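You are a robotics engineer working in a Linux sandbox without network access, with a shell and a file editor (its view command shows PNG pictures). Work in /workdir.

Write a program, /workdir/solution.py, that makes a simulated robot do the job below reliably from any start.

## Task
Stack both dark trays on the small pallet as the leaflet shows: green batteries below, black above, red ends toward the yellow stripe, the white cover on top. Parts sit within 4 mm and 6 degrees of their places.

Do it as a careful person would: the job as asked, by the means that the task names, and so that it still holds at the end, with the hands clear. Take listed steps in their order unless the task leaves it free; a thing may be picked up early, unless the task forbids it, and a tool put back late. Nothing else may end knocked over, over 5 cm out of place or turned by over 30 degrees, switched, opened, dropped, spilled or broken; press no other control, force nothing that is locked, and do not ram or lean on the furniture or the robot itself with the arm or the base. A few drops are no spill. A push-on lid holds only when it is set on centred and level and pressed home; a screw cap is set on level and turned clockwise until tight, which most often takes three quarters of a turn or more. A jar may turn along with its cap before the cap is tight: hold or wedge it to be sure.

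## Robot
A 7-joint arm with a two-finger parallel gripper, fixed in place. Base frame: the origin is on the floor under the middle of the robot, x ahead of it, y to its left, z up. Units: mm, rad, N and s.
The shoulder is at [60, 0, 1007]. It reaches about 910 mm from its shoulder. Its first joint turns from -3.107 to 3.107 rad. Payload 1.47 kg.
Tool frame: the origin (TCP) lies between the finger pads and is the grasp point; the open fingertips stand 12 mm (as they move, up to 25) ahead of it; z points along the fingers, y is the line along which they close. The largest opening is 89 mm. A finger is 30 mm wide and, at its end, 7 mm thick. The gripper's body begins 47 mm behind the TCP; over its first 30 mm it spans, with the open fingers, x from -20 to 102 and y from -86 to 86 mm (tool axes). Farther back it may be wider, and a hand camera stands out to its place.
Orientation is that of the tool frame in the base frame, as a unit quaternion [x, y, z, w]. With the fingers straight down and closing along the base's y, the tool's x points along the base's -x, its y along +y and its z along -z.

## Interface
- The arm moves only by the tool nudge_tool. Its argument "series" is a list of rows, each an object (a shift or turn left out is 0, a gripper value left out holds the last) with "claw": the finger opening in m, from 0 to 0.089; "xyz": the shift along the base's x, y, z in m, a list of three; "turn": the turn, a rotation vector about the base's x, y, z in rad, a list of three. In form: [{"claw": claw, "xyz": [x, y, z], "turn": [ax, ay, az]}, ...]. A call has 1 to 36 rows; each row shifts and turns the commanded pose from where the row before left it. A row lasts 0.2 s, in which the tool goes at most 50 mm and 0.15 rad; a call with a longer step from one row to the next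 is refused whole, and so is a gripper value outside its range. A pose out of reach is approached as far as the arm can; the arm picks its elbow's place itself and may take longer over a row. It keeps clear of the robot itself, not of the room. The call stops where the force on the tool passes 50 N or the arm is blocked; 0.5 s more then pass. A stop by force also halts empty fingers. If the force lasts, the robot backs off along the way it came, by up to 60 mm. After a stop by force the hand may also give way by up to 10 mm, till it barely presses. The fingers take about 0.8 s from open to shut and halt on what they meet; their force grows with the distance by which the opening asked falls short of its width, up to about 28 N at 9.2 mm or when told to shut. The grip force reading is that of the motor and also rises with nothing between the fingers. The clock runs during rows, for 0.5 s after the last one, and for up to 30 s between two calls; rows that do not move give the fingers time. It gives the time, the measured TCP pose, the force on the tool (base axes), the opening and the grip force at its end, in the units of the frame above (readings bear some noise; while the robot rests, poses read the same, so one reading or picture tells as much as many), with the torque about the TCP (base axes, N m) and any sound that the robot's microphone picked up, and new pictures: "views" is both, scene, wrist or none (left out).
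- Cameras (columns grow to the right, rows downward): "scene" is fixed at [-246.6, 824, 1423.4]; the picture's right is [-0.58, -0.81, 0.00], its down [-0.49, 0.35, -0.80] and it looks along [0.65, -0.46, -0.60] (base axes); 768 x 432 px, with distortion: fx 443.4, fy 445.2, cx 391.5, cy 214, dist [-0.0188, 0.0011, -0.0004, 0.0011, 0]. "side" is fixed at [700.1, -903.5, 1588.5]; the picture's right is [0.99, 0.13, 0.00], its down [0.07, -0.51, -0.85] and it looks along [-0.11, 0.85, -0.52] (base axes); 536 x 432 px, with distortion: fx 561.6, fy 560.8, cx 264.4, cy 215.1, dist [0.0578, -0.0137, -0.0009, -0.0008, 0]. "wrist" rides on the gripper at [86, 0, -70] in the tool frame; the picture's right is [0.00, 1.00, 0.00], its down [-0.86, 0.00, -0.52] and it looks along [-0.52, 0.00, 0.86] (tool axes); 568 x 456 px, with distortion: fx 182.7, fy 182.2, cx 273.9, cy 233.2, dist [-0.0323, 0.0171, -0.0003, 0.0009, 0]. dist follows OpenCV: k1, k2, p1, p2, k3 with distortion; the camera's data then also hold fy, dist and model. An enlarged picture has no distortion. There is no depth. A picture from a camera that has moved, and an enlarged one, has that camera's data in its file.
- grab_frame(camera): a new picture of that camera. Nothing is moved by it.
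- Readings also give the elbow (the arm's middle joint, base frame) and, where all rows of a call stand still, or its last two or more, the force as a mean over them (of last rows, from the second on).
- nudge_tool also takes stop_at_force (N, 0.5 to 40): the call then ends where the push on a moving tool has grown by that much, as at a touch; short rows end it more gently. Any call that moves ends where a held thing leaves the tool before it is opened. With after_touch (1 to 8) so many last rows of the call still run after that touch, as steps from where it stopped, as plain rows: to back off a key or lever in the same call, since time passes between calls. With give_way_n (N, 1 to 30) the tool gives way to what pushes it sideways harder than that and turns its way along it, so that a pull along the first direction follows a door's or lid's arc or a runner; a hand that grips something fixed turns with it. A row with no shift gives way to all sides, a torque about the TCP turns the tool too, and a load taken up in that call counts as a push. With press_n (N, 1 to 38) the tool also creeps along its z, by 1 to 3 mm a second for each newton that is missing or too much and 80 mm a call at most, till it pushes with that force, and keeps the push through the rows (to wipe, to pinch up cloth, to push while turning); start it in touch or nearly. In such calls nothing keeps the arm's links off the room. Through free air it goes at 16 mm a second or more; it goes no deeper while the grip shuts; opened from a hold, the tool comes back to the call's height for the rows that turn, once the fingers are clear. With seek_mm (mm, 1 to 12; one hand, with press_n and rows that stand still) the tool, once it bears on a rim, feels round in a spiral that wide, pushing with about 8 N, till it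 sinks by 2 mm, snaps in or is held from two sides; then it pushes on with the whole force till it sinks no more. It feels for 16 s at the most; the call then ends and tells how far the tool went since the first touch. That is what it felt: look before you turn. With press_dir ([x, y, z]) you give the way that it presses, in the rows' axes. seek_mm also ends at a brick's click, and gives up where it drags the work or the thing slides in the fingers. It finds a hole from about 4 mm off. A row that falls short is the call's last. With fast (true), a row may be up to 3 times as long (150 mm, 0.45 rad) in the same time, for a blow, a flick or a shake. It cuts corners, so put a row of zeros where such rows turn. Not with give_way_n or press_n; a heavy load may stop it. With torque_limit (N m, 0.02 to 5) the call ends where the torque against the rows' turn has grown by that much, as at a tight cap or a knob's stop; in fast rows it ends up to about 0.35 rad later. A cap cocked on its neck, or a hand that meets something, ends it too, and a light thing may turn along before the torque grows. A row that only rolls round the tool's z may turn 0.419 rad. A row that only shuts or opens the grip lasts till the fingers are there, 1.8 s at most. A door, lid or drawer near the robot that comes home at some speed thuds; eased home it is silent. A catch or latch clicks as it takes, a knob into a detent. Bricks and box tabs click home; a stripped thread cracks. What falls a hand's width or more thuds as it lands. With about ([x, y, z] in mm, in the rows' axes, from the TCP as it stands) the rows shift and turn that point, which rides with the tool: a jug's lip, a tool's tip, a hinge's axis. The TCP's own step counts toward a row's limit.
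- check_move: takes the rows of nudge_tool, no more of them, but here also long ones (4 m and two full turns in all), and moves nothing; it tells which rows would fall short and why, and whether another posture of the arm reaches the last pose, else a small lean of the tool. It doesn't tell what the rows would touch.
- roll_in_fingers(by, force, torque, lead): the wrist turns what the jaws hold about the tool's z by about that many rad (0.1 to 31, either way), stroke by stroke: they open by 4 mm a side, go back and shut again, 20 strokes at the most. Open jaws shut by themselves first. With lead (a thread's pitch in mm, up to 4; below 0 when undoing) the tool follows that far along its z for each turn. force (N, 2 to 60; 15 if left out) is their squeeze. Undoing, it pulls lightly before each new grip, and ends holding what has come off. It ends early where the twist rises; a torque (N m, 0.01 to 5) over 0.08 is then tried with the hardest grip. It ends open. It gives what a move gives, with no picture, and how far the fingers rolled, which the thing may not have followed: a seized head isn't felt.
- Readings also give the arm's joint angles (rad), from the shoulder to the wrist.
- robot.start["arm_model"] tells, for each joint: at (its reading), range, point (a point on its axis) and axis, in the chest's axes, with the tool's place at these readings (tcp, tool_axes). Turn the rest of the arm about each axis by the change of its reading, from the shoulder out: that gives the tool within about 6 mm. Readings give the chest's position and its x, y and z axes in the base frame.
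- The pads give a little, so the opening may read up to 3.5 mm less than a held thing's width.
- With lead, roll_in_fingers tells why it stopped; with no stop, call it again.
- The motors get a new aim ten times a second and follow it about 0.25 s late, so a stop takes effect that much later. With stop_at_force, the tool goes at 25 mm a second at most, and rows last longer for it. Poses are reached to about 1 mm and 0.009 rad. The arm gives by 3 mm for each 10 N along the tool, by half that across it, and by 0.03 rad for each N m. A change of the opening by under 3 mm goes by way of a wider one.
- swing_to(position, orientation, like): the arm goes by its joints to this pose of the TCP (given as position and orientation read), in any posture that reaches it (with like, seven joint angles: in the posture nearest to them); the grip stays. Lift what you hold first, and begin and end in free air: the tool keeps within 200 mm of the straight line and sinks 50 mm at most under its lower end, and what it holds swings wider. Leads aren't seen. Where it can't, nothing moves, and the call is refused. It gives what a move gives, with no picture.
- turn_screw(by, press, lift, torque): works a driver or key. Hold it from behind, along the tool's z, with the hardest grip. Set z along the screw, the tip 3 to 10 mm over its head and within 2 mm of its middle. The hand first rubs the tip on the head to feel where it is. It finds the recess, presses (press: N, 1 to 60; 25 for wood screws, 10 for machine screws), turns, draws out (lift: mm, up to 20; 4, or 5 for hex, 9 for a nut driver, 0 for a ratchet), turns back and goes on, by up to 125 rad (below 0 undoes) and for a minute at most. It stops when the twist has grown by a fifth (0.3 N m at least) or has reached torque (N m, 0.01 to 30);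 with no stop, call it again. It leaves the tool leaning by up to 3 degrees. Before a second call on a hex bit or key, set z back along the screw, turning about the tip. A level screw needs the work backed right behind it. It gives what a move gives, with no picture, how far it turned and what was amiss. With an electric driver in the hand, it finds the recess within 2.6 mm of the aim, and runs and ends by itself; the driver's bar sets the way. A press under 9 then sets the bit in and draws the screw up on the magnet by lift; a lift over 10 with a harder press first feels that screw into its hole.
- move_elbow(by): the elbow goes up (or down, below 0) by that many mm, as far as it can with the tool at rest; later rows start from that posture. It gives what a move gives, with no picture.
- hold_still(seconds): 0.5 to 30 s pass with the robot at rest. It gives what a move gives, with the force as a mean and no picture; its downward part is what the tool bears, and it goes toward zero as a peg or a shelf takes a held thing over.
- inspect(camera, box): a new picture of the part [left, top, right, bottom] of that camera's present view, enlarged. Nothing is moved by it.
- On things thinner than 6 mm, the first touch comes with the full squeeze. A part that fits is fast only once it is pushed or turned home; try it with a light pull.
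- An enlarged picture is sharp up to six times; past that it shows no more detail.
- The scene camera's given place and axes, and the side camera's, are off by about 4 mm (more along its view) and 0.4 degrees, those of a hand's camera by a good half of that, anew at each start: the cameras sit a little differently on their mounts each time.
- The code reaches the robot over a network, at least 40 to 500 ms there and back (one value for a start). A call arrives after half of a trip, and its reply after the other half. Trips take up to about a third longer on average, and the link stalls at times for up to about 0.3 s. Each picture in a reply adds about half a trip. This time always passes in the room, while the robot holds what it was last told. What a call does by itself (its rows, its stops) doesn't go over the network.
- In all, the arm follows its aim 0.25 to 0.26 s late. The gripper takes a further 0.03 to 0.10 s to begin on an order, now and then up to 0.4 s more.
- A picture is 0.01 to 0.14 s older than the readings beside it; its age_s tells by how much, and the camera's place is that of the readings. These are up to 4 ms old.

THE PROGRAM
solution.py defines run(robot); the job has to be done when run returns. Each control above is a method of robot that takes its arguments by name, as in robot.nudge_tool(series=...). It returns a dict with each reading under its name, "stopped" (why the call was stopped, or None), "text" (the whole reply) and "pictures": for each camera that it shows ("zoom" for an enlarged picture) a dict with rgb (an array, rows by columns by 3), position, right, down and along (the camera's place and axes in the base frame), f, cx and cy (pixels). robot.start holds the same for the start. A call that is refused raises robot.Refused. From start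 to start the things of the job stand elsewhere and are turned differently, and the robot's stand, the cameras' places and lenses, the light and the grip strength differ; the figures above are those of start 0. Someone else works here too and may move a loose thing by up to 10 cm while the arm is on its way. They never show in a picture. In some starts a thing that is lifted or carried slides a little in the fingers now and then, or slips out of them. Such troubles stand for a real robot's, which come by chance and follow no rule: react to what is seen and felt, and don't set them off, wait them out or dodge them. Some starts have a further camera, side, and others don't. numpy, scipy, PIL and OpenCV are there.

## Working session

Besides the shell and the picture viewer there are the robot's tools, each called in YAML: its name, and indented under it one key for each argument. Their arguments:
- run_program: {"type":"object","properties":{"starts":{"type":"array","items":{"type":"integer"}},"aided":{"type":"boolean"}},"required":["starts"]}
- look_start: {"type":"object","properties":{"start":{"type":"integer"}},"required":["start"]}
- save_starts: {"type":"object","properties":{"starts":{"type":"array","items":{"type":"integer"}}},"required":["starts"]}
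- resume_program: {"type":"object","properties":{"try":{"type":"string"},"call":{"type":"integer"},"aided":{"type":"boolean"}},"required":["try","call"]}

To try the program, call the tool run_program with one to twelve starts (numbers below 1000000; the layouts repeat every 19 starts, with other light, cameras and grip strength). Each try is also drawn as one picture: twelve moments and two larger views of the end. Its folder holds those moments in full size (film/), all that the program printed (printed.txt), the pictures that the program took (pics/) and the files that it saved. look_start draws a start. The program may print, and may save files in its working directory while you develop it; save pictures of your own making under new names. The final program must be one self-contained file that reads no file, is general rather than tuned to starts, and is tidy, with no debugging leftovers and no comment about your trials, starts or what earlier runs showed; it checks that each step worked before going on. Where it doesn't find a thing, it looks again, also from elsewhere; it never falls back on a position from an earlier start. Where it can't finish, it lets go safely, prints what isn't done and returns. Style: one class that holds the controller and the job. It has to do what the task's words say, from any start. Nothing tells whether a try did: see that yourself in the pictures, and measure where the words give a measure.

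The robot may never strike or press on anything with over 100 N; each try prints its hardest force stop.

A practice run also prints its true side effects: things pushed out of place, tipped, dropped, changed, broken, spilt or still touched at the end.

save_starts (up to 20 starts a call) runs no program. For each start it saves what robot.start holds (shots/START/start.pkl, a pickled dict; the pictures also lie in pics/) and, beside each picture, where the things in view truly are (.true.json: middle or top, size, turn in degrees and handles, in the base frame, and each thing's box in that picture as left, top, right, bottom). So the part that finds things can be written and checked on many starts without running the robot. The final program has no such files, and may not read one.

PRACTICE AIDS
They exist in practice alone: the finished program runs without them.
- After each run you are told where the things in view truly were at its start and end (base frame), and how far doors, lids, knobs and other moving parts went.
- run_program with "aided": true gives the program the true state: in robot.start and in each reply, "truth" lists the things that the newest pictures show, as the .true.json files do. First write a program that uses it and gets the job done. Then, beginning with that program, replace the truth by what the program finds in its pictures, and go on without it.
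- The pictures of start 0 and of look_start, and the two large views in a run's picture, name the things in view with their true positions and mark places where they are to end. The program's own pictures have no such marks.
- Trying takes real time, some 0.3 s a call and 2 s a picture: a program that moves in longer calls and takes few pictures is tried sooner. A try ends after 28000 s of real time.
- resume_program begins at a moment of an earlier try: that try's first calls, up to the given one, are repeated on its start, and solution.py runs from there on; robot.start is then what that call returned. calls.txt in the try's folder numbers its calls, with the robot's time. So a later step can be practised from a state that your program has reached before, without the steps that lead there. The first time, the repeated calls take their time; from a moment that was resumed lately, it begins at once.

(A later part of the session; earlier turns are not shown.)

```bash
cd /workdir && cat src/b_vision.py
```

```text
# ---------------------------------------------------------------- pictures

def camera_pose(picture):
    u, _, v = np.linalg.svd(np.c_[picture['right'], picture['down'], picture['along']])
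    return make_pose(u @ v, picture['position'])


def make_view(picture, mount=np.eye(4), hand=None, bench=BENCH):
    """A picture with its camera, put right by mount.

    hand is the (shape, pose) that blocks the view, bench the bench's colour as this camera sees it.
    """
    rgb = np.asarray(picture['rgb'], np.float32)
    return Record(rgb=rgb, log=cv2.GaussianBlur(np.log(rgb + 20), (0, 0), .8), hand=hand, bench=bench, colours=None,
                  pose=camera_pose(picture) @ mount, size=np.array(rgb.shape[1::-1]),
                  focal=np.array([picture['f'], picture.get('fy', picture['f'])]),
                  centre=np.array([picture['cx'], picture['cy']]), dist=picture.get('dist'))


def project(view, points):
    local = (points - view.pose[:3, 3]) @ view.pose[:3, :3]
    depth = np.maximum(local[..., 2], 1)
    x, y = local[..., 0] / depth, local[..., 1] / depth
    if view.dist is not None:
        k1, k2, p1, p2, k3 = view.dist
        r = x * x + y * y
        capped = np.minimum(r, 5)
        gain = 1 + capped * (k1 + capped * (k2 + capped * k3))
        x, y = (x * gain + 2 * p1 * x * y + p2 * (r + 2 * x * x),
                y * gain + 2 * p2 * x * y + p1 * (r + 2 * y * y))
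    return np.stack([x, y], -1) * view.focal + view.centre


def ramp(values, zero, one):
    return np.clip((values - zero) / (one - zero), 0, 1)


COLOURS = ('red', 'green', 'yellow', 'dark', 'white', 'paper', 'pale', 'bright', 'bench', 'shown')


def colour_maps(view):
    """For each of COLOURS a map of how well each pixel belongs to it, judged against the bench's colour."""
    if view.colours is None:
        shown = np.ones(view.rgb.shape[:2], np.uint8)
        if view.hand:
            shape, pose = view.hand
            for low, high in zip(shape.low, shape.high):
                outline = project(view, apply(pose, list(product(*np.linspace(low, high, 5).T))))
                cv2.fillConvexPoly(shown, cv2.convexHull(outline.clip(-3000, 3000).astype(np.int32)), 0)
        r, g, b = ((cv2.GaussianBlur(view.rgb, (0, 0), .6) + 4) / np.add(view.bench, 4)).transpose(2, 0, 1)
        tint, warmth = (cv2.GaussianBlur(np.log(ratio), (0, 0), .8) for ratio in (g / np.sqrt(r * b), r / b))
        plain = (shown > 0) & (g > .6) & (abs(tint) < .015) & (abs(warmth) < .06)
        exposure = np.median(g[plain]) if plain.sum() > 4000 else 1
        light = (r + g + b) / 3 / exposure
        maps = dict(red=ramp(r / np.maximum(g, b), 1.35, 1.8),
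                    green=ramp(g / np.maximum(r, b), 1.1, 1.25),
                    yellow=ramp(np.minimum(r, 1.2 * g) / b, 1.6, 2.2) * ramp(g / r, 1.3, 1.1),
                    dark=ramp(np.maximum(np.maximum(r, g), b) / exposure, .68, .52) * ramp(tint, .3, .15),
                    white=ramp(abs(tint + .06), .04, .02) * ramp(light, .7, .9) * ramp(warmth, .11, .06),
                    paper=ramp(abs(tint + .04), .028, .018) * ramp(light, .6, .75),
                    pale=ramp(light, .5, .7) * ramp(abs(tint), .3, .15),
                    bright=ramp(light, .7, 1.1) * ramp(abs(tint), .3, .15),
                    bench=ramp(tint, -.024, -.012) * ramp(tint, .08, .05) * ramp(light, .45, .6), shown=shown)
        view.colours = np.pad(np.array([maps[name] * shown for name in COLOURS], np.float32),
                              ((0, 0), (1, 1), (1, 1)))
    return view.colours


def colour_at(view, colour, points):
    pixels = np.clip(project(view, points) + 1.5, 0, view.size + 1).astype(int)
    return colour_maps(view)[colour, pixels[..., 1], pixels[..., 0]]


def bench_colour(views, pallet):
    """The bench's colour in these views, taken round the pallet."""
    points = apply(pallet, [(x, y, 0) for x, y in product(range(-180, 181, 15), range(-60, 136, 15))
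                            if abs(x) > 160 or y > 100])
    samples = []
    for view in views:
        pixels = project(view, points).astype(int)
        pixels = pixels[((pixels >= 0) & (pixels < view.size)).all(1)]
        samples += list(cv2.blur(view.rgb, (5, 5))[pixels[:, 1], pixels[:, 0]] + 4)
    samples = np.array(samples)
    samples = samples[samples.min(1) > .7 * np.percentile(samples.min(1), 75)]
    red, blue = np.median(samples[:, [0, 2]] / samples[:, 1:2], 0)
    return np.median(samples[:, 1]) * np.array([red, 1, blue]) - 4


def bare_places(views, centre, room, count=4):
    """Places round centre, at a handy distance from the robot, where the bench is seen bare for this far."""
    line = np.arange(-600, 601, 10)
    grid = np.stack(np.meshgrid(line, line, [0]), -1)[:, :, 0] + centre
    bare = np.max([colour_at(view, COLOURS.index('bench'), grid) for view in views], 0) > .5
    clear = 10 * cv2.distanceTransform(cv2.medianBlur(bare.astype(np.uint8), 3), cv2.DIST_L2, 5)
    remote = abs(norm((grid - SHOULDER)[..., :2], axis=-1) - 540)
    worth = np.where((clear > room) & (remote < 170), np.minimum(clear, room + 60) - remote / 4, 0)
    places = []
    while worth.max() > 0 and len(places) < count:
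        places.append(grid.reshape(-1, 3)[worth.argmax()])
        worth[norm(grid - places[-1], axis=-1) < 80] = 0
    return places


# ---------------------------------------------------------------- finding standing things by their colours

def patch(xs, ys, z, colour, weight, under=None, count=(6, 4)):
    """Points of a pattern; with under, a point counts only where its whole column has the colour."""
    places = list(product(np.linspace(*xs, count[0]), np.linspace(*ys, count[1])))
    return [(x, y, z, x, y, z if under is None else under, COLOURS.index(colour), weight / len(places))
            for x, y in places]


def frame(x, y, z, colour, weight, under=None, count=(8, 5)):
    """The same, round a rectangle."""
    return (patch((-x, x), (-y, y), z, colour, weight / 2, under, (count[0], 2)) +
            patch((-x, x), (-.8 * y, .8 * y), z, colour, weight / 2, under, (2, count[1])))


def make_pattern(points, turns, step, rest=np.eye(4), period=2 * np.pi, spread=1):
    """A pattern whose first patch, spread steps wide, anchors the search; rest is the thing's pose on a level place."""
    rows = np.array(points)
    colour = rows[:, 6].astype(int)
    anchor = rows[:np.argmax(np.r_[(rows[:, 6:] != rows[0, 6:]).any(1), True])]
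    return Record(top=rows[:, :3], bottom=rows[:, 3:6], colour=colour, weight=rows[:, 7], step=step, rest=rest,
                  spread=spread, anchor=anchor[:, :3].mean(0), yaws=np.arange(turns) * period / turns)


def battery_pattern(body, other):
    return make_pattern(patch((-43, -32), (-6, 6), 58, 'red', .3, count=(3, 3)) +
                        patch((-22, 24), (-8, 8), 57, body, .35, count=(6, 3)) +
                        patch((-22, 24), (-8, 8), 57, other, -.35, count=(4, 2)) +
                        patch((-20, 44), (-9, 9), 51, 'bench', -.3, count=(6, 2)) +
                        patch((34, 41), (0, 0), 57, 'bright', .15, count=(3, 1)) +
                        frame(55, 19, 54, 'bench', .2) + frame(45, 9, 3, 'bench', -.3) +
                        patch((-37, -37), (-17, 17), 58, 'red', -.2, count=(1, 2)), 60, 3)


def leaflet_pattern():
    rest = make_pose(turn(-LEAFLET_LEAN * X))
    rows = np.array(patch((-203, 203), (7, 7), 0, 'paper', .5, count=(14, 1)) +
                    patch((-203, 203), (20, 120), 0, 'paper', .5, count=(2, 8)) +
                    patch((-200, 200), (-9, -9), 0, 'bench', .3, count=(14, 1)) +
                    patch((-200, 200), (-9, -9), 0, 'paper', -.3, count=(14, 1)) +
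                    patch((-220, 220), (20, 120), 0, 'paper', -.5, count=(2, 8)))
    rows[:, :3] = rows[:, 3:6] = apply(rest, rows[:, [0, 2, 1]])
    return make_pattern(rows, 90, 10, rest)


PATTERNS = {
    'pallet': make_pattern(patch((-90, 90), (-75, -75), 41, 'yellow', .4, count=(9, 1)) +
                           frame(120, 60, 40, 'green', .3) + patch((-90, 90), (-40, 40), 40, 'green', .3) +
                           frame(140, 90, 40, 'green', -.5, under=20) +
                           patch((-108, 108), (-75, -75), 41, 'yellow', -.1, count=(2, 1)), 90, 5),
    'tray': make_pattern(patch((-80, 80), (-40, 40), 20, 'dark', .3) +
                         frame(104, 59, 33, 'dark', .5, under=10) +
                         patch((-107, 107), (-62, 62), 75, 'dark', .2, under=45, count=(2, 2)) +
                         frame(119, 74, 33, 'dark', -.6, under=8), 24, 11, period=np.pi, spread=4),
    'cover': make_pattern(patch((-80, 80), (-40, 40), 12, 'white', .4) + frame(104, 59, 12, 'white', .6) +
                          frame(117, 72, 12, 'white', -.7), 24, 11, period=np.pi, spread=4),
    'green': battery_pattern('green', 'dark'),
    'black': battery_pattern('dark', 'green'),
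    'leaflet': leaflet_pattern(),
}


def pattern_scores(view, pattern, anchors, yaw):
    axes = turn(yaw * Z)
    places = (anchors - axes @ pattern.anchor)[:, None].astype(np.float32)
    values = colour_at(view, pattern.colour, places + pattern.top @ axes.T)
    column = (pattern.top != pattern.bottom).any(1)
    if column.any():
        below = colour_at(view, pattern.colour[column], places + pattern.bottom[column] @ axes.T)
        values[:, column] = np.minimum(values[:, column], below)
    return values @ pattern.weight


def match_pattern(view, pattern, centre, radius, least=.5, most=6):
    """Poses within the radius of centre, and on its level, where the pattern's colours fit; best first."""
    span = radius + norm(pattern.anchor[:2])
    line = np.arange(-span, span, pattern.step)
    grid = np.stack(np.meshgrid(line, line, [pattern.anchor[2]], indexing='ij'), -1)[:, :, 0] + centre
    anchors = grid[cv2.blur(colour_at(view, pattern.colour[0], grid), (pattern.spread,) * 2) > .6]
    if not len(anchors):
        return []
    scores = np.array([pattern_scores(view, pattern, anchors, yaw) for yaw in pattern.yaws])
    yaws, scores = pattern.yaws[scores.argmax(0)], scores.max(0)
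    nearby = np.array(list(product(range(-2, 3), range(-2, 3), [0]))) * pattern.step / 3
    found = []
    while scores.max() > least - .2 and len(found) < most:
        best = scores.argmax()
        scores[norm(anchors - anchors[best], axis=1) < 6 * pattern.step] = -1
        fine_yaws = yaws[best] + np.arange(-2, 3) * pattern.yaws[1] / 3
        fine = np.array([pattern_scores(view, pattern, anchors[best] + nearby, yaw) for yaw in fine_yaws])
        k, j = np.nonzero(fine > fine.max() - .01)
        yaw = fine_yaws[k].mean()
        place = anchors[best] + nearby[j].mean(0) - turn(yaw * Z) @ pattern.anchor
        if fine.max() > least and norm(place - centre) < radius:
            found.append((fine.max(), level_pose(place, yaw) @ pattern.rest))
    return sorted(found, key=lambda match: -match[0])


# ---------------------------------------------------------------- fitting a shape to its edges

def visible_edges(view, shape, pose, others):
    """The shape's edge points that show in the view, with the change of colour expected across them."""
    eye, axes = view.pose[:3, 3], pose[:3, :3]
    points, first, second = apply(pose, shape.points), shape.first @ axes.T, shape.second @ axes.T
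    rays, pixels = unit(points - eye), project(view, points)
    facing = np.array([dots(first, rays) < 0, dots(second, rays) < 0])
    keep = facing.any(0) & ((pixels > 4) & (pixels < view.size - 5)).all(1)
    points, first, second, rays, bevel = (a[keep] for a in (points, first, second, rays, shape.bevel))
    outline = ~facing.all(0)[keep]
    along = np.cross(first, second)
    across = unit(np.cross(along, rays))
    across *= np.where(dots(across, first + second) < 0, -1, 1)[:, None]
    probes = unit(np.vstack([points, points + .4 * across, points - .4 * across]) - eye)
    depth, colour = cast_all([(shape, pose)] + others + ([view.hand] if view.hand else []), eye, probes)
    depth, colour = depth.reshape(3, -1), np.log(colour + 20).reshape(3, -1, 3)
    contrast, distance = colour[1] - colour[2], norm(points - eye, axis=1)
    keep = (depth[0] > distance - .3) & (depth[1] > distance - 2) & (norm(contrast, axis=1) > .1)
    share = np.where(outline, dots(across, first) < dots(across, second), .5)[:, None]
    points = points - bevel[:, None] * (share * first + (1 - share) * second)
    return Record(points=apply(inv(pose), points[keep]), along=along[keep] @ axes, across=across[keep] @ axes,
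                  contrast=unit(contrast[keep]),
                  weight=(np.minimum(norm(contrast, axis=1) / .6, 1) * np.where(outline, 1, .4))[keep])


def edge_profiles(view, edges, pose, reach):
    """How strongly the picture shows each edge at 25 offsets across it, from -reach to reach."""
    points = apply(pose, edges.points)
    pixels = project(view, points)
    slopes = np.stack([project(view, points + .1 * axis) - pixels for axis in np.eye(3)], 2) * 10
    along = unit(np.einsum('nij,nj->ni', slopes, edges.along @ pose[:3, :3].T))
    across = np.c_[-along[:, 1], along[:, 0]]
    direction = np.einsum('ni,nij->nj', across, slopes)
    side = np.sign(dots(direction, edges.across @ pose[:3, :3].T))[:, None]
    scale = norm(direction, axis=1)
    spacing = np.maximum(reach * scale / 12, .25)
    line = pixels[:, None] + (np.arange(-12, 13) * spacing[:, None])[..., None] * (across * side)[:, None]
    half = (across * side * np.maximum(spacing * .7, 1)[:, None])[:, None]
    change = sum(sign * cv2.remap(view.log, (line + sign * half + shift * along[:, None]).astype(np.float32),
                                  None, cv2.INTER_LINEAR, borderMode=cv2.BORDER_REPLICATE)
                 for sign in (-1, 1) for shift in (-1, 1)) / 2
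    return Record(points=points, direction=unit(direction * side), spacing=spacing / scale, pixel=1 / scale,
                  strength=np.einsum('nkc,nc->nk', change, edges.contrast))


def edge_offsets(profiles):
    """Where each edge lies in its profile (mm), and how sure that is."""
    strength, each = profiles.strength, np.arange(len(profiles.strength))
    peak = (strength * np.exp(-.5 * (np.arange(-12, 13) / 10) ** 2)).argmax(1).clip(1, 23)
    a, b, c = strength[each, peak - 1], strength[each, peak], strength[each, peak + 1]
    good = (b > .03) & (b >= a - .1 * b) & (b >= c - .1 * b)
    fine = np.clip(.5 * (a - c) / np.minimum(a - 2 * b + c, -1e-6), -1, 1)
    return (peak - 12 + fine) * profiles.spacing, np.where(good, b / (abs(b) + .12), 0)


def motion_slopes(profiles, frame_pose):
    """How far each edge moves for a shift along, or a turn about, the axes of a frame."""
    axes, arms = frame_pose[:3, :3], profiles.points - frame_pose[:3, 3]
    return np.c_[profiles.direction @ axes, np.cross(arms, profiles.direction) @ axes]


def motion(step):
    return make_pose(turn(step[3:]), step[:3])


def fit_pose(views, shape, pose, slack, others=(), pivot=None):
    """Fit a shape to the pictures' edges. Returns its pose and the share of its edges that were found.

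    slack is how far the first guess may be off: three shifts and three turns in the frame pivot.
    """
    pivot = make_pose(place=pose[:3, 3]) if pivot is None else pivot
    slack, guess, total = np.maximum(slack, 1e-6), pose, np.zeros(6)
    random = np.random.default_rng(0)
    lever = norm(apply(pose, shape.corners) - pivot[:3, 3], axis=1).max()
    widest = max(slack[:3].max(), .7 * lever * slack[3:].max())
    support = 0.0
    searches = [share for share in (1, .45, .2) if share * widest > 1.2]
    for stage, size in enumerate(searches + [2.0, 1.5, 1.2, 1.0]):
        if stage <= len(searches):
            sets = [(view, visible_edges(view, shape, pose, list(others))) for view in views]
            sets = [(view, edges) for view, edges in sets if len(edges.points) > 8]
            if not sets:
                return guess, 0.0
            weight = np.concatenate([edges.weight for _, edges in sets])
        reach = 1.6 * size * widest if stage < len(searches) else size
        each = [vars(edge_profiles(view, edges, pose, reach)) for view, edges in sets]
        profiles = Record(**{key: np.concatenate([one[key] for one in each]) for key in each[0]})
        slopes = motion_slopes(profiles, pivot)
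        if stage < len(searches):
            some = random.permutation(len(weight))[:500]
            steps = np.vstack([np.zeros(6), random.uniform(-1, 1, (3000, 6)) * slack * size])
            cells = np.rint(steps @ (slopes / profiles.spacing[:, None])[some].T).clip(-13, 13).astype(int) + 13
            votes = profiles.strength[some].clip(0)
            votes = np.pad(votes / (votes + .15) * weight[some, None], ((0, 0), (1, 1)))
            step = steps[votes[np.arange(len(some)), cells].sum(1).argmax()]
        else:
            offsets, sure = edge_offsets(profiles)
            tolerance = np.maximum(size / 2.5, .6 * profiles.pixel)
            step = np.zeros(6)
            for _ in range(3):
                trust = weight * sure / (1 + ((offsets - slopes @ step) / tolerance) ** 2) ** 2
                step = np.linalg.solve(slopes.T @ (slopes * trust[:, None]) + np.diag(slack ** -2),
                                       slopes.T @ (trust * offsets) - total * slack ** -2)
            support = weight @ ((sure > .3) & (abs(offsets - slopes @ step) < 1.5 * tolerance)) / weight.sum()
        total = total + step
        pose = pivot @ motion(total) @ inv(pivot) @ guess
    return pose, support


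def fit_mount(views, shape, pose):
    """Fit a shape at rest together with the error in the hand camera's mounting, which it puts right."""
    mount = np.eye(4)
    stiffness = np.diag(np.r_[1e-3, 1e-3, 1e-3, 1e9, 1e9, 1, .02, .02, .02, 2e3, 2e3, 2e3])
    for reach in (7, 6, 5, 4, 3, 2, 1.5, 1.2, 1.2, 1.2):
        pivot, normal, pull = make_pose(place=pose[:3, 3]), stiffness.copy(), np.zeros(12)
        for view in views:
            edges = visible_edges(view, shape, pose, [])
            if len(edges.points) > 8:
                profiles = edge_profiles(view, edges, pose, reach)
                offsets, sure = edge_offsets(profiles)
                slopes = np.c_[motion_slopes(profiles, pivot), -motion_slopes(profiles, view.pose)]
                trust = edges.weight * sure / (1 + (2.5 * offsets / reach) ** 2) ** 2
                normal += slopes.T @ (slopes * trust[:, None])
                pull += slopes.T @ (trust * offsets)
        step = np.linalg.solve(normal, pull)
        pose, mount = pivot @ motion(step[:6]) @ inv(pivot) @ pose, mount @ motion(step[6:])
        for view in views:
            view.pose = view.pose @ motion(step[6:])
    return pose, mount


# ---------------------------------------------------------------- finding a thing however it lies

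LOOKS = {RED: ('red', 8), METAL: ('pale', 12), BARCODE: ('pale', 4), GREEN: ('green', 1), LABEL: ('green', 1),
         WHITE: ('white', 1)}
ANCHORS = {'tray': ('dark', (0, 0, 20), 45 * DEG), 'cover': ('white', (0, 0, 12), 45 * DEG),
           'green': ('red', (-37.5, 0, 56), np.pi), 'black': ('red', (-37.5, 0, 56), np.pi)}    # colour, place, tilt


@lru_cache(maxsize=None)
def skin(kind, count=220):
    """Points on a thing's surface with their normals and colours; its telling marks get more of them."""
    shape, random, rows = SHAPES[kind], np.random.default_rng(0), []
    for low, high, colour in zip(shape.low, shape.high, shape.colour):
        name, stress = LOOKS.get(tuple(colour), ('dark', 1))
        for normal in (X, Y, Z, -X, -Y, -Z):
            points = random.uniform(low, high, (int(stress * (high - low)[normal == 0].prod() / 10), 3))
            points = np.where(normal == 0, points, np.where(normal > 0, high, low))
            outer = (points + .02 * normal)[:, None]
            rows += [np.r_[point, normal, COLOURS.index(name)]
                     for point in points[~((outer > shape.low) & (outer < shape.high)).all(2).any(1)]]
    rows = random.permutation(rows)[:count].astype(np.float32)
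    return Record(points=rows[:, :3], normals=rows[:, 3:6], colour=rows[:, 6].astype(int))


def make_evidence(view, bodies):
    """For each colour, how much each pixel of an enlarged view speaks for something besides the known bodies."""
    count = view.size // 4
    pixels = (np.dstack(np.meshgrid(*map(np.arange, count))) + .5) * view.size / count - .5
    rays = np.dstack([(pixels - view.centre) / view.focal, np.ones(count[::-1])]) @ view.pose[:3, :3].T
    drawn = np.c_[cast_all(bodies, view.pose[:3, 3], rays.reshape(-1, 3))].reshape(*count[::-1], 4)
    drawn = cv2.resize(drawn.astype(np.float32), view.size.tolist(), interpolation=cv2.INTER_NEAREST)
    expected = colour_maps(Record(rgb=drawn[..., 1:].copy(), hand=None, bench=BENCH, colours=None))
    seen = colour_maps(view)
    return Record(view=view, depth=np.pad(drawn[..., 0], 1),
                  maps=seen * (1.6 - .85 * maximum_filter(expected, (1, 9, 9))) - .6 * seen[COLOURS.index('shown')])


def weigh(evidence, colour, local):
    """The evidence for points of these colours, given in the camera's frame (x, y, z along the last axis but one)."""
    view, depth = evidence.view, np.maximum(local[..., 2, :], 1)
    column, row = (np.clip(local[..., k, :] / depth * float(view.focal[k]) + float(view.centre[k] + 1.5),
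                           0, int(view.size[k]) + 1).astype(int) for k in (0, 1))
    return evidence.maps[colour, row, column] * (depth < evidence.depth[row, column] + 4)


def skin_scores(evidence, kind, axes, places):
    """How well the thing would explain the views at each of many poses; 1 at best."""
    surface, total = skin(kind), 0
    for one in evidence:
        camera = one.view.pose
        turned = (camera[:3, :3].T @ axes).astype(np.float32)
        origins = ((places - camera[:3, 3]) @ camera[:3, :3]).astype(np.float32)
        facing = np.maximum(-np.einsum('ni,nij->nj', unit(origins), turned) @ surface.normals.T, 0)
        total += (facing * weigh(one, surface.colour, turned @ surface.points.T + origins[..., None])).mean(1)
    return 4 * total / len(evidence)


def likely_poses(evidence, kind, centre, radius, count=3):
    """The poses round centre, which lies on the bench, that best explain the colours; found by breeding guesses."""
    colour, anchor, tilt = ANCHORS[kind]
    random = np.random.default_rng(0)
    spots = centre + random.uniform((-radius, -radius, 0), (radius, radius, 260), (400000, 3))
    votes = sum(weigh(one, COLOURS.index(colour), apply(inv(one.view.pose), spots).T).clip(0) for one in evidence)
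    if votes.max() < 1.3:
        return []
    spots = random.choice(spots, 12000, p=votes.astype(float) ** 5 / (votes.astype(float) ** 5).sum())
    angles = random.uniform((0, np.cos(tilt), 0), (2 * np.pi, 1, 2 * np.pi), (len(spots), 3))
    axes = Rotation.from_euler('zxz', np.c_[angles[:, 0], np.arccos(angles[:, 1]), angles[:, 2]]).as_matrix()
    corners = SHAPES[kind].corners
    size = norm(corners[-1] - corners[0])
    for spread in (.22, .16, .11, .08, .055, .04, .03, 0):
        places = spots - axes @ anchor
        sunk = np.maximum(centre[2] - 3 - places[:, 2] - (axes[:, 2] @ corners.T).min(1), 0)
        order = (sunk / 50 - skin_scores(evidence, kind, axes, places)).argsort()
        cells = np.c_[spots / size * 3, axes[:, :, 0] * 1.5, axes[:, :, 2] * 1.5][order].round()
        leaders = np.sort(np.unique(cells, axis=0, return_index=True)[1])[:int(4 + 250 * spread)]
        if spread:
            parents = order[np.tile(leaders, 2400 // len(leaders))]
            noise = random.normal(0, spread, (len(parents), 6)) * (np.arange(len(parents)) >= len(leaders))[:, None]
            spots, axes = spots[parents] + noise[:, :3] * size / 4, turn(noise[:, 3:]) @ axes[parents]
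    return [make_pose(axes[k], places[k]) for k in order[leaders[:count]]]
```

```bash
cd /workdir && cat src/c_paths.py src/d_grasps.py
```

```text
# ---------------------------------------------------------------- the arm's reach and its paths

SHOULDER = np.array([60.0, 0.0, 1007.0])
CAMERA = np.array([86.0, 0.0, -70.0])       # the wrist camera in the tool frame
WIDE_OPEN = 89.0


def azimuth(place):
    return heading(place - SHOULDER)


def spare_reach(pose):
    """How much farther the arm could stretch with the tool at this pose."""
    fingers = pose[:3, 2]
    arm = pose[:3, 3] - 247 * fingers - SHOULDER
    along = arm @ fingers
    return 649 - np.hypot(along, norm(arm - along * fingers) - 76)


def within_reach(pose, spare=12.0):
    """The pose, leaned outward about the TCP as far as it takes to reach it."""
    axis, leaned = np.cross(toward(azimuth(pose[:3, 3])), Z), pose
    for _ in range(20):
        missing = spare - spare_reach(leaned)
        if missing < .05:
            break
        leaned = make_pose(turn(missing / 260 * axis) @ leaned[:3, :3], pose[:3, 3])
    return leaned


def straight(start, end, step, angle=.1):
    shift, swing = end[:3, 3] - start[:3, 3], turn_between(start, end)
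    count = int(max(norm(shift) / step, norm(swing) / angle)) + 1
    return [make_pose(turn(share * swing) @ start[:3, :3], start[:3, 3] + share * shift)
            for share in np.arange(1, count + 1) / count]


def to_polar(pose, twist_near=0.0):
    """A tool pose as radius, azimuth, height, the hand's twist from facing outward, and its two tilts."""
    place = pose[:3, 3]
    yaw = np.arctan2(pose[1, 0] + pose[0, 1], pose[0, 0] - pose[1, 1])
    tilt = Rotation.from_matrix(fingers_down(yaw).T @ pose[:3, :3]).as_rotvec()
    twist = twist_near + wrap(yaw - azimuth(place) - twist_near)
    return np.r_[norm((place - SHOULDER)[:2]), azimuth(place), place[2], twist, tilt[:2]]


def from_polar(radius, angle, height, twist, tilt_x=0.0, tilt_y=0.0):
    return make_pose(fingers_down(angle + twist) @ turn([tilt_x, tilt_y, 0]),
                     np.r_[(SHOULDER + radius * toward(angle))[:2], height])


def curved(knots, step, angle=.1):
    """Tool poses along a line through polar knots; such a line never winds the wrist up."""
    poses = []
    for a, b in zip(knots, knots[1:]):
        change = b - a
        length = norm([change[0], change[1] * max(a[0], b[0]), change[2]])
        count = int(np.ceil(max(length / step, norm([change[1] + change[3], *change[4:]]) / angle) - .01))
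        poses += [within_reach(from_polar(*(a + change * (k + 1) / count))) for k in range(count)]
    return poses


def map_cells(points):
    return tuple((points[:, :2] / 5 + 250).clip(0, 499).astype(int).T)


def height_map(things, bench):
    """For each cell the top of what stands within 20 mm of it; the stack and the leaflet get a wider berth."""
    heights = np.full((500, 500), bench)
    for thing in things:
        points = apply(thing.pose, SHAPES[thing.kind].points)
        np.maximum.at(heights, map_cells(points), points[:, 2] + 9 * thing.fixed)
    return cv2.dilate(heights, cv2.getStructuringElement(cv2.MORPH_ELLIPSE, (9, 9)))


def arch(knots, points, heights, floor):
    """Raise polar knots till the points (tool frame) pass over the heights and the floor, with ramps between."""
    knots = knots.copy()
    for knot in knots:
        for _ in range(4):
            places = apply(within_reach(from_polar(*knot)), points)
            lack = (np.maximum(heights[map_cells(places)], floor) - places[:, 2]).max() + 16
            if lack < 1:
                break
            knot[2] += lack
    run = np.r_[0, np.hypot(np.diff(knots[:, 0]), np.diff(knots[:, 1]) * knots[1:, 0]).cumsum()]
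    knots[:, 2] = (knots[:, 2] - 1.5 * abs(run[:, None] - run)).max(1)
    return knots


def looking_at(target, axes, distance, slant=12 * DEG):
    """The tool pose whose camera has the target in the open part of its view; it leans out if it must."""
    for lean in np.arange(0, 60, 2) * DEG:
        leaned = turn(lean * np.cross(toward(azimuth(target)), Z)) @ axes
        pose = make_pose(leaned, target - leaned @ (CAMERA + distance * np.array([-np.sin(slant), 0, np.cos(slant)])))
        if spare_reach(pose) > 15:
            break
    return pose


# ---------------------------------------------------------------- grasps and places

STEEPEST = np.cos(56 * DEG)     # the fingers never lean more than this from straight down
ENTRY = {'tray': 8, 'cover': 8, 'green': 14, 'black': 14}     # how deep each kind sinks into its place


def grasps_on(top, closing, width, room, depth, slides, leans, cost=0.0, give=1.0, up=Z):
    """Grasps from above on a rib of this width, as tool poses in the thing's frame.

    The fingers open by room more than the width and reach depth below top. They may slide along the rib,
    lean along it (degrees; above 0 the camera rises) and stand up to give degrees askew.
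    """
    grasps = []
    for side, slide, lean in product((1, -1), slides, np.multiply(leans, DEG)):
        along = np.cross(side * closing, -up)
        axes = np.c_[along, side * closing, -up] @ turn(lean * Y)
        tip = top + slide * along - (depth - 14 * abs(np.sin(lean))) * up
        grasps.append(Record(pose=make_pose(axes, tip - fingertip(width) * axes[:, 2]), width=width, up=up,
                             opening=min(width + room, WIDE_OPEN), give=give * DEG,
                             cost=cost + abs(slide - 12 * np.sin(lean)) / 20 + abs(lean) * 3))
    return grasps


def tray_grasps():
    leans = range(0, 36, 5)
    grasps = grasps_on(26 * Z, X, 83.3, 6, 11, (-30, -15, 0), leans)
    for side in (-1, 1):
        grasps += grasps_on(26 * Z + side * 25 * X, X, 33.3, 6, 11, (-30, -15, 0), leans, cost=1.5)
        grasps += grasps_on(40.2 * Z + side * 63 * Y, Y, 4, 11, 13, (-30, -15, 0, 15), leans, cost=4)
    return grasps


def battery_grasps():
    """Grasps on a battery with any face up; those that lean far serve to turn it over by a quarter."""
    half, grasps = np.array([48, 12.5, 29]), []
    for face, closing, depths in ((Z, Y, (32, 16)), (X, Y, (48, 25)), (Y, Z, (21, 14))):
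        slides = np.array([-.8, -.5, -.25, 0, .25, .5, .8]) * (half @ (1 - face - closing))
        for up, depth, room in product((face, -face), depths, (14, 7)):
            grasps += grasps_on(29 * Z + half * up, closing, 2 * half @ closing, room, depth, slides,
                                (-45, -15, -8, 0, 8, 16, 24, 38, 45, 52), 3 * (depth < depths[0]) + (room < 14), 10, up)
    return grasps


GRASPS = {'tray': tray_grasps(), 'green': battery_grasps(), 'black': battery_grasps(),
          'cover': grasps_on(38 * Z, Y, 16.2, 16, 22, (-15, 0, 15), (0, 10, 20, 30))}


def strain(tool):
    """Grows as the hand twists toward the end of its last joint's travel or points back at the robot."""
    twist = abs(to_polar(tool)[3]) / DEG
    return twist / 400 + max(twist - 130, 0) / 20 + 3 * max(-tool[:3, 2] @ toward(azimuth(tool[:3, 3])), 0)


def way_out(tool):
    """The steepest direction in which the open fingers can slide off what stands between them."""
    return unit(Z - tool[2, 1] * tool[:3, 1])


def resting_poses(kind, place, up):
    """The poses, turned all round, of a thing that rests at a place with this face up."""
    axes = turn(np.cross(up, Z) * np.pi / 2)
    corners = SHAPES[kind].corners @ axes.T
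    rest = make_pose(axes, -np.r_[corners.mean(0)[:2], corners[:, 2].min()])
    return [level_pose(place, yaw * DEG) @ rest for yaw in range(0, 360, 30)]


def both_ways(pose):
    return [pose, pose @ level_pose((0, 0, 0), np.pi)]


def middle(thing):
    return apply(thing.pose, SHAPES[thing.kind].corners.mean(0))


def outline(thing, margin):
    corners = SHAPES[thing.kind].corners
    return apply(thing.pose, corners + margin * np.sign(corners - corners.mean(0)))


def apart(thing, other):
    return norm(middle(thing) - middle(other))


def same_place(thing, other):
    """Whether two things of one build would overlap."""
    shape, local = SHAPES[thing.kind], apply(inv(thing.pose), middle(other))
    return ((shape.corners == SHAPES[other.kind].corners).all() and
            ((local > shape.corners[0] - 5) & (local < shape.corners[-1] + 5)).all())


def is_at(thing, goals, limit):
    """Whether a thing sits at one of the goals, at most limit aside."""
    goal = min(goals, key=lambda goal: norm(turn_between(goal, thing.pose)))
    off = middle(thing) - apply(goal, SHAPES[thing.kind].corners.mean(0))
    return norm(off[:2]) < limit and abs(off[2]) < 3.5 and norm(turn_between(goal, thing.pose)) < limit * DEG
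```

```bash
cd /workdir && sed -n 1,270p src/e_job.py
```

```text
# ---------------------------------------------------------------- the controller and the job

COUNTS = {'tray': 2, 'cover': 1, 'green': 4, 'black': 4}
SUPPORT = {'tray': .38, 'cover': .45, 'green': .5, 'black': .5}     # the share of a thing's edges that must show
NAMES = {'tray': 'a tray', 'cover': 'the cover', 'green': 'a green battery', 'black': 'a black battery'}


def slack(shift, lift, tilt, spin):
    """How far a thing at rest may be from its supposed pose (mm and degrees)."""
    return np.array([shift, shift, lift, tilt * DEG, tilt * DEG, spin * DEG])


class TrayStacker:
    """Drives the arm, keeps track of the things on the bench, and builds the stack.

    A step that does not work raises RuntimeError; place() then looks again and tries anew.
    """

    def __init__(self, robot):
        self.robot = robot
        self.note(robot.start)
        self.lens = make_view(robot.start['pictures']['wrist'])
        self.camera = inv(self.tool) @ self.lens.pose
        self.mount = np.eye(4)
        self.bench_colour, self.bench_height = BENCH, 740.0
        self.things, self.pallet, self.held = [], None, None
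        self.failed_grasps = []

    # ------------------------------------------------------------ moving

    def note(self, reply):
        self.reply = reply
        self.tool = make_pose(Rotation.from_quat(reply['orientation']).as_matrix(), reply['position'])

    def grips(self, grasp):
        return max(grasp.width - 4.5, grasp.width / 2) < self.reply['width'] < grasp.width + 3

    def follow(self, poses, touch=None):
        """Take the tool through the poses. With touch (N), stop at a touch and tell whether there was one."""
        poses = [self.tool] + poses
        rows = [{'xyz': ((b[:3, 3] - a[:3, 3]) / 1000).tolist(), 'turn': turn_between(a, b).tolist()}
                for a, b in zip(poses, poses[1:])]
        for first in range(0, len(rows), 36):
            self.note(self.robot.nudge_tool(series=rows[first:first + 36], **({'stop_at_force': touch} if touch else {})))
            if self.held and not self.grips(self.held.grasp):
                raise RuntimeError('it slipped out of the fingers')
            if self.reply['stopped']:
                if touch:
                    return True
                raise RuntimeError(self.reply['stopped'])
        if norm(self.tool[:3, 3] - poses[-1][:3, 3]) > 15 or norm(turn_between(self.tool, poses[-1])) > 4 * DEG:
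            raise RuntimeError('the arm fell short')
        return False

    def move(self, goal, step, touch=None):
        poses = [within_reach(pose, 6) for pose in straight(self.tool, goal, step, .06)]
        return self.follow(poses + poses[-1:], touch)

    def creep(self, goal, step=5.0):
        """Move gently and tell whether something stopped the tool; one touch alone may be a jolt of the arm."""
        return self.move(goal, step, 6) and self.move(goal, 2, 6)

    def settle(self, goal):
        """Bring the tool to a near goal as exactly as the arm allows; tells whether something is in the way."""
        for _ in range(4):
            if self.creep(goal):
                return True
            if norm(self.tool[:3, 3] - goal[:3, 3]) < .8 and norm(turn_between(self.tool, goal)) < .5 * DEG:
                break
        return False

    def set_opening(self, opening):
        self.note(self.robot.nudge_tool(series=[{'claw': opening / 1000}]))

    def travel(self, goal):
        """Go to the goal, or as near above it as clears all known things and any battery standing anywhere."""
        start = to_polar(self.tool, -self.reply['joint angles'][6])
        change = to_polar(goal, start[3] / 15) - start
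        step = 22 if self.held else 32
        length = np.hypot(change[0], change[1] * max(start[0], start[0] + change[0]))
        shares = np.linspace(0, 1, int(max(length / step, norm([change[1] + change[3], *change[4:]]) / .09)) + 2)
        knots = start + np.outer(shares, change)
        heights = height_map([thing for thing in self.things if thing is not self.held], self.bench_height)
        hand = hand_shape(round(self.reply['width'])).points
        if self.held:
            knots = self.carrying_way(knots, hand, heights)
        else:
            knots = arch(knots, hand, heights, self.bench_height + 66)
        rise, poses = curved([start, knots[0]], step), curved(knots, 1.3 * step)
        poses = rise + rise[-1:] + poses + [within_reach(from_polar(*knots[-1]))] * 2
        self.follow(poses)

    def carrying_way(self, knots, hand, heights):
        """Bend and raise a line of knots so that the held thing passes beside things and away from the bench's edge."""
        load, ways = apply(self.held.grip, SHAPES[self.held.kind].points), []
        for bulge in (0, 40, -40, 80, -80):
            way = knots.copy()
            way[:, 0] += bulge * np.sin(np.linspace(0, np.pi, len(way)))
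            way[1:-1, 2] = min(way[[0, -1], 2])
            way = arch(way, np.vstack([hand, load]), heights, self.bench_height + 58)
            tools = [from_polar(*knot) for knot in way]
            beneath = np.mean([heights[map_cells(apply(tool, load))].max() for tool in tools])
            depth = apply(inv(self.pallet.pose), [tool[:3, 3] for tool in tools])[:, 1]
            ways.append((way[:, 2].mean() + beneath + abs(bulge) / 10 + min(depth[[0, -1]]) - depth.min(), way))
        return min(ways, key=lambda way: way[0])[1]

    def take_posture(self, angle):
        """Swing to a raised pose with the elbow upright and the wrist unwound."""
        pose = from_polar(450, angle, self.bench_height + 340, 0)
        self.note(self.robot.swing_to(position=pose[:3, 3].tolist(), like=[float(angle), 0, 0, 1.9, 0, 1.25, 0],
                                      orientation=Rotation.from_matrix(pose[:3, :3]).as_quat().tolist()))

    # ------------------------------------------------------------ seeing

    def wrist_view(self, picture):
        return make_view(picture, self.mount, (hand_shape(round(self.reply['width']), 3), self.tool), self.bench_colour)

    def look(self):
        return self.wrist_view(self.robot.grab_frame(camera='wrist')['pictures']['wrist'])

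    def look_at(self, points):
        """An enlarged view that takes the points in."""
        self.lens.pose = self.tool @ self.camera @ self.mount
        pixels = project(self.lens, points)
        low = pixels.min(0).clip(0, self.lens.size - 60)
        high = pixels.max(0).clip(low + 60, self.lens.size)
        reply = self.robot.inspect(camera='wrist', box=np.r_[low, high].astype(int).tolist())
        return self.wrist_view(reply['pictures']['zoom'])

    def views_round(self, points, distance):
        """Enlarged views of the points from five sides."""
        centre, views = points.mean(0), []
        for twist, lean, aside in ((90, 0, 50), (0, 0, 120), (0, 30, 0), (0, 0, -120), (-90, 0, -50)):
            axes = fingers_down(azimuth(centre) + twist * DEG) @ turn(lean * DEG * Y)
            self.travel(looking_at(centre - aside * axes[:, 1], axes, distance))
            views.append(self.look_at(points))
        return views

    def overview(self, twist=-90):
        """Wide views along the whole bench, each with the place beneath it."""
        views = []
        for angle in np.array([36, 14, -8, -30]) * DEG * np.sign(twist):
            self.travel(from_polar(540, azimuth(middle(self.pallet)) + angle, self.bench_height + 340, twist * DEG))
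            views.append(self.look())
        return views

    def viewpoint(self, thing, tool, aside=0.0):
        """A pose to view a thing from above, with the hand twisted as at the given tool pose."""
        radius, angle, _, twist = to_polar(tool)[:4]
        axes = fingers_down(angle + twist)
        distance = 200 if thing.kind in ('green', 'black') else 250
        return looking_at(middle(thing) + aside * axes[:, 1], axes, distance, 16 * DEG)

    def bodies(self, thing=None):
        """The shapes and poses of the known things, or of this thing's neighbours."""
        return [(SHAPES[other.kind], other.pose) for other in self.things
                if not thing or other is not thing and other.kind != 'leaflet' and apart(other, thing) < 260]

    def measure(self, thing, views, leeway, pivot=None):
        """Fit a thing's pose to the views; returns the share of its edges that were found."""
        thing.pose, support = fit_pose(views, SHAPES[thing.kind], thing.pose, leeway, self.bodies(thing), pivot)
        return support

    # ------------------------------------------------------------ knowing where things are

    def pallet_views(self):
        """Views that may show the pallet: the fixed cameras' first, then the hand's from all round."""
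        yield from (make_view(picture) for name, picture in self.robot.start['pictures'].items() if name != 'wrist')
        self.take_posture(azimuth(self.tool[:3, 3]))
        for angle in (0, 35, 70, -35, -70):
            self.travel(from_polar(480, angle * DEG, self.bench_height + 340, 0, 0, 15 * DEG))
            yield self.look()

    def find_pallet(self):
        for view in self.pallet_views():
            for _, pose in match_pattern(view, PATTERNS['pallet'], np.r_[SHOULDER[:2], self.bench_height], 850, .75, 1):
                pallet = Record(kind='pallet', pose=pose, fixed=True)
                self.take_posture(azimuth(pose[:3, 3]))
                self.travel(looking_at(middle(pallet), fingers_down(azimuth(pose[:3, 3])), 290))
                if self.measure(pallet, [self.look_at(outline(pallet, 50))], slack(30, 10, 0, 4)) > .6:
                    self.pallet = pallet
                    self.things.append(pallet)
                    return
        raise RuntimeError('the pallet is nowhere to be seen')

    def find_leaflet(self):
        """The leaflet stands tall behind the pallet, so the paths must know of it."""
        behind = apply(self.pallet.pose, 180 * Y)
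        for turned in (0, 12, -12):
            self.travel(from_polar(470, azimuth(behind) + turned * DEG, self.bench_height + 340, 0, 0, 35 * DEG))
            for _, pose in match_pattern(self.look(), PATTERNS['leaflet'], behind, 220, 1.0, 3):
                self.things.append(Record(kind='leaflet', pose=pose, fixed=True))
                return

    def calibrate(self):
        """View the pallet from several sides to learn its pose, the bench's level and how the camera sits."""
        views = self.views_round(outline(self.pallet, 35), 245)
        self.pallet.pose, self.mount = fit_mount(views, SHAPES['pallet'], self.pallet.pose)
        self.bench_height = self.pallet.pose[2, 3]
        self.bench_colour = bench_colour(views, self.pallet.pose)

    def loose(self, kind=None):
        return [thing for thing in self.things if not thing.fixed and kind in (None, thing.kind)]

    def missing(self):
        return [kind for kind, count in COUNTS.items() if sum(thing.kind == kind for thing in self.things) < count]

    def forget(self, thing):
        self.things = [other for other in self.things if other is not thing]

    def stands(self, thing):
        """Whether a thing stands upright on the bench."""
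        return thing.pose[2, 2] > np.cos(3 * DEG) and abs(thing.pose[2, 3] - self.bench_height) < 3.5

    def hidden(self, view, place):
        """Whether the pallet, the stack or a fallen thing is between the camera and a place."""
        eye = view.pose[:3, 3]
        bodies = [(SHAPES[thing.kind], thing.pose) for thing in self.things if thing.fixed or not self.stands(thing)]
        return cast_all(bodies, eye, unit(place - eye)[None])[0] < norm(place - eye)

    def detect(self, view, centre, radius):
        """Sightings of the things that stand on the bench round centre."""
        sightings = []
        for kind in COUNTS:
            for score, pose in match_pattern(view, PATTERNS[kind], np.r_[centre[:2], self.bench_height], radius, .7):
                thing = Record(kind=kind, pose=pose, fixed=False)
                if not self.hidden(view, middle(thing)):
                    thing.pose, support = fit_pose([view], SHAPES[kind], pose, slack(8, .5, 0, 5))
                    thing.quality = score + support
                    if support > .35 and thing.quality > 1.22:
                        sightings.append(thing)
        return sightings

    def learn(self, sightings):
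        """Each sighting is a known thing in its old place, a missing one, or one that has been moved."""
        unseen = [thing for thing in self.loose() if self.stands(thing)]
        seen = [thing for thing in self.things if thing.fixed or not self.stands(thing)]
        known = [any(same_place(thing, sighting) for thing in unseen) for sighting in sightings]
        for _, sighting in sorted(zip(known, sightings), key=lambda pair: (-pair[0], -pair[1].quality)):
            if any(same_place(thing, sighting) for thing in seen):
                continue
            nearest = min((thing for thing in unseen if thing.kind == sighting.kind),
                          key=lambda thing: apart(thing, sighting), default=None)
            if sighting.kind in self.missing() and not (nearest and same_place(nearest, sighting)):
                self.things.append(sighting)
            elif nearest and apart(nearest, sighting) < 140:
                nearest.pose = sighting.pose
                unseen = [thing for thing in unseen if thing is not nearest]
            seen.append(sighting)

    def survey(self, twist):
        self.learn([sighting for view in self.overview(twist) for sighting in self.detect(view, view.pose[:3, 3], 450)])

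    def locate(self, views, centre):
        """The missing thing that best explains what is new in the views, if there is one."""
        evidence, found = [make_evidence(view, self.bodies()) for view in views], []
        for kind in self.missing():
            for pose in likely_poses(evidence, kind, centre, 190):
                thing = Record(kind=kind, pose=pose, fixed=False)
                support = self.measure(thing, views, slack(6, 6, 5, 5), make_pose(place=middle(thing)))
                score = skin_scores(evidence, kind, thing.pose[None, :3, :3], thing.pose[None, :3, 3])[0]
                if support > SUPPORT[kind] and score > .12:
                    found.append((score + support, thing))
        return max(found, key=lambda pair: pair[0])[1] if found else None

    def search(self, place):
        """Look at a place from all sides: drop what is no longer there, and find missing things however they lie."""
        centre = np.r_[place[:2], self.bench_height]
        top = max([60] + [outline(thing, 0)[:, 2].max() - centre[2] + 30 for thing in self.things
                          if thing.kind != 'leaflet' and norm(middle(thing)[:2] - place[:2]) < 150])
```

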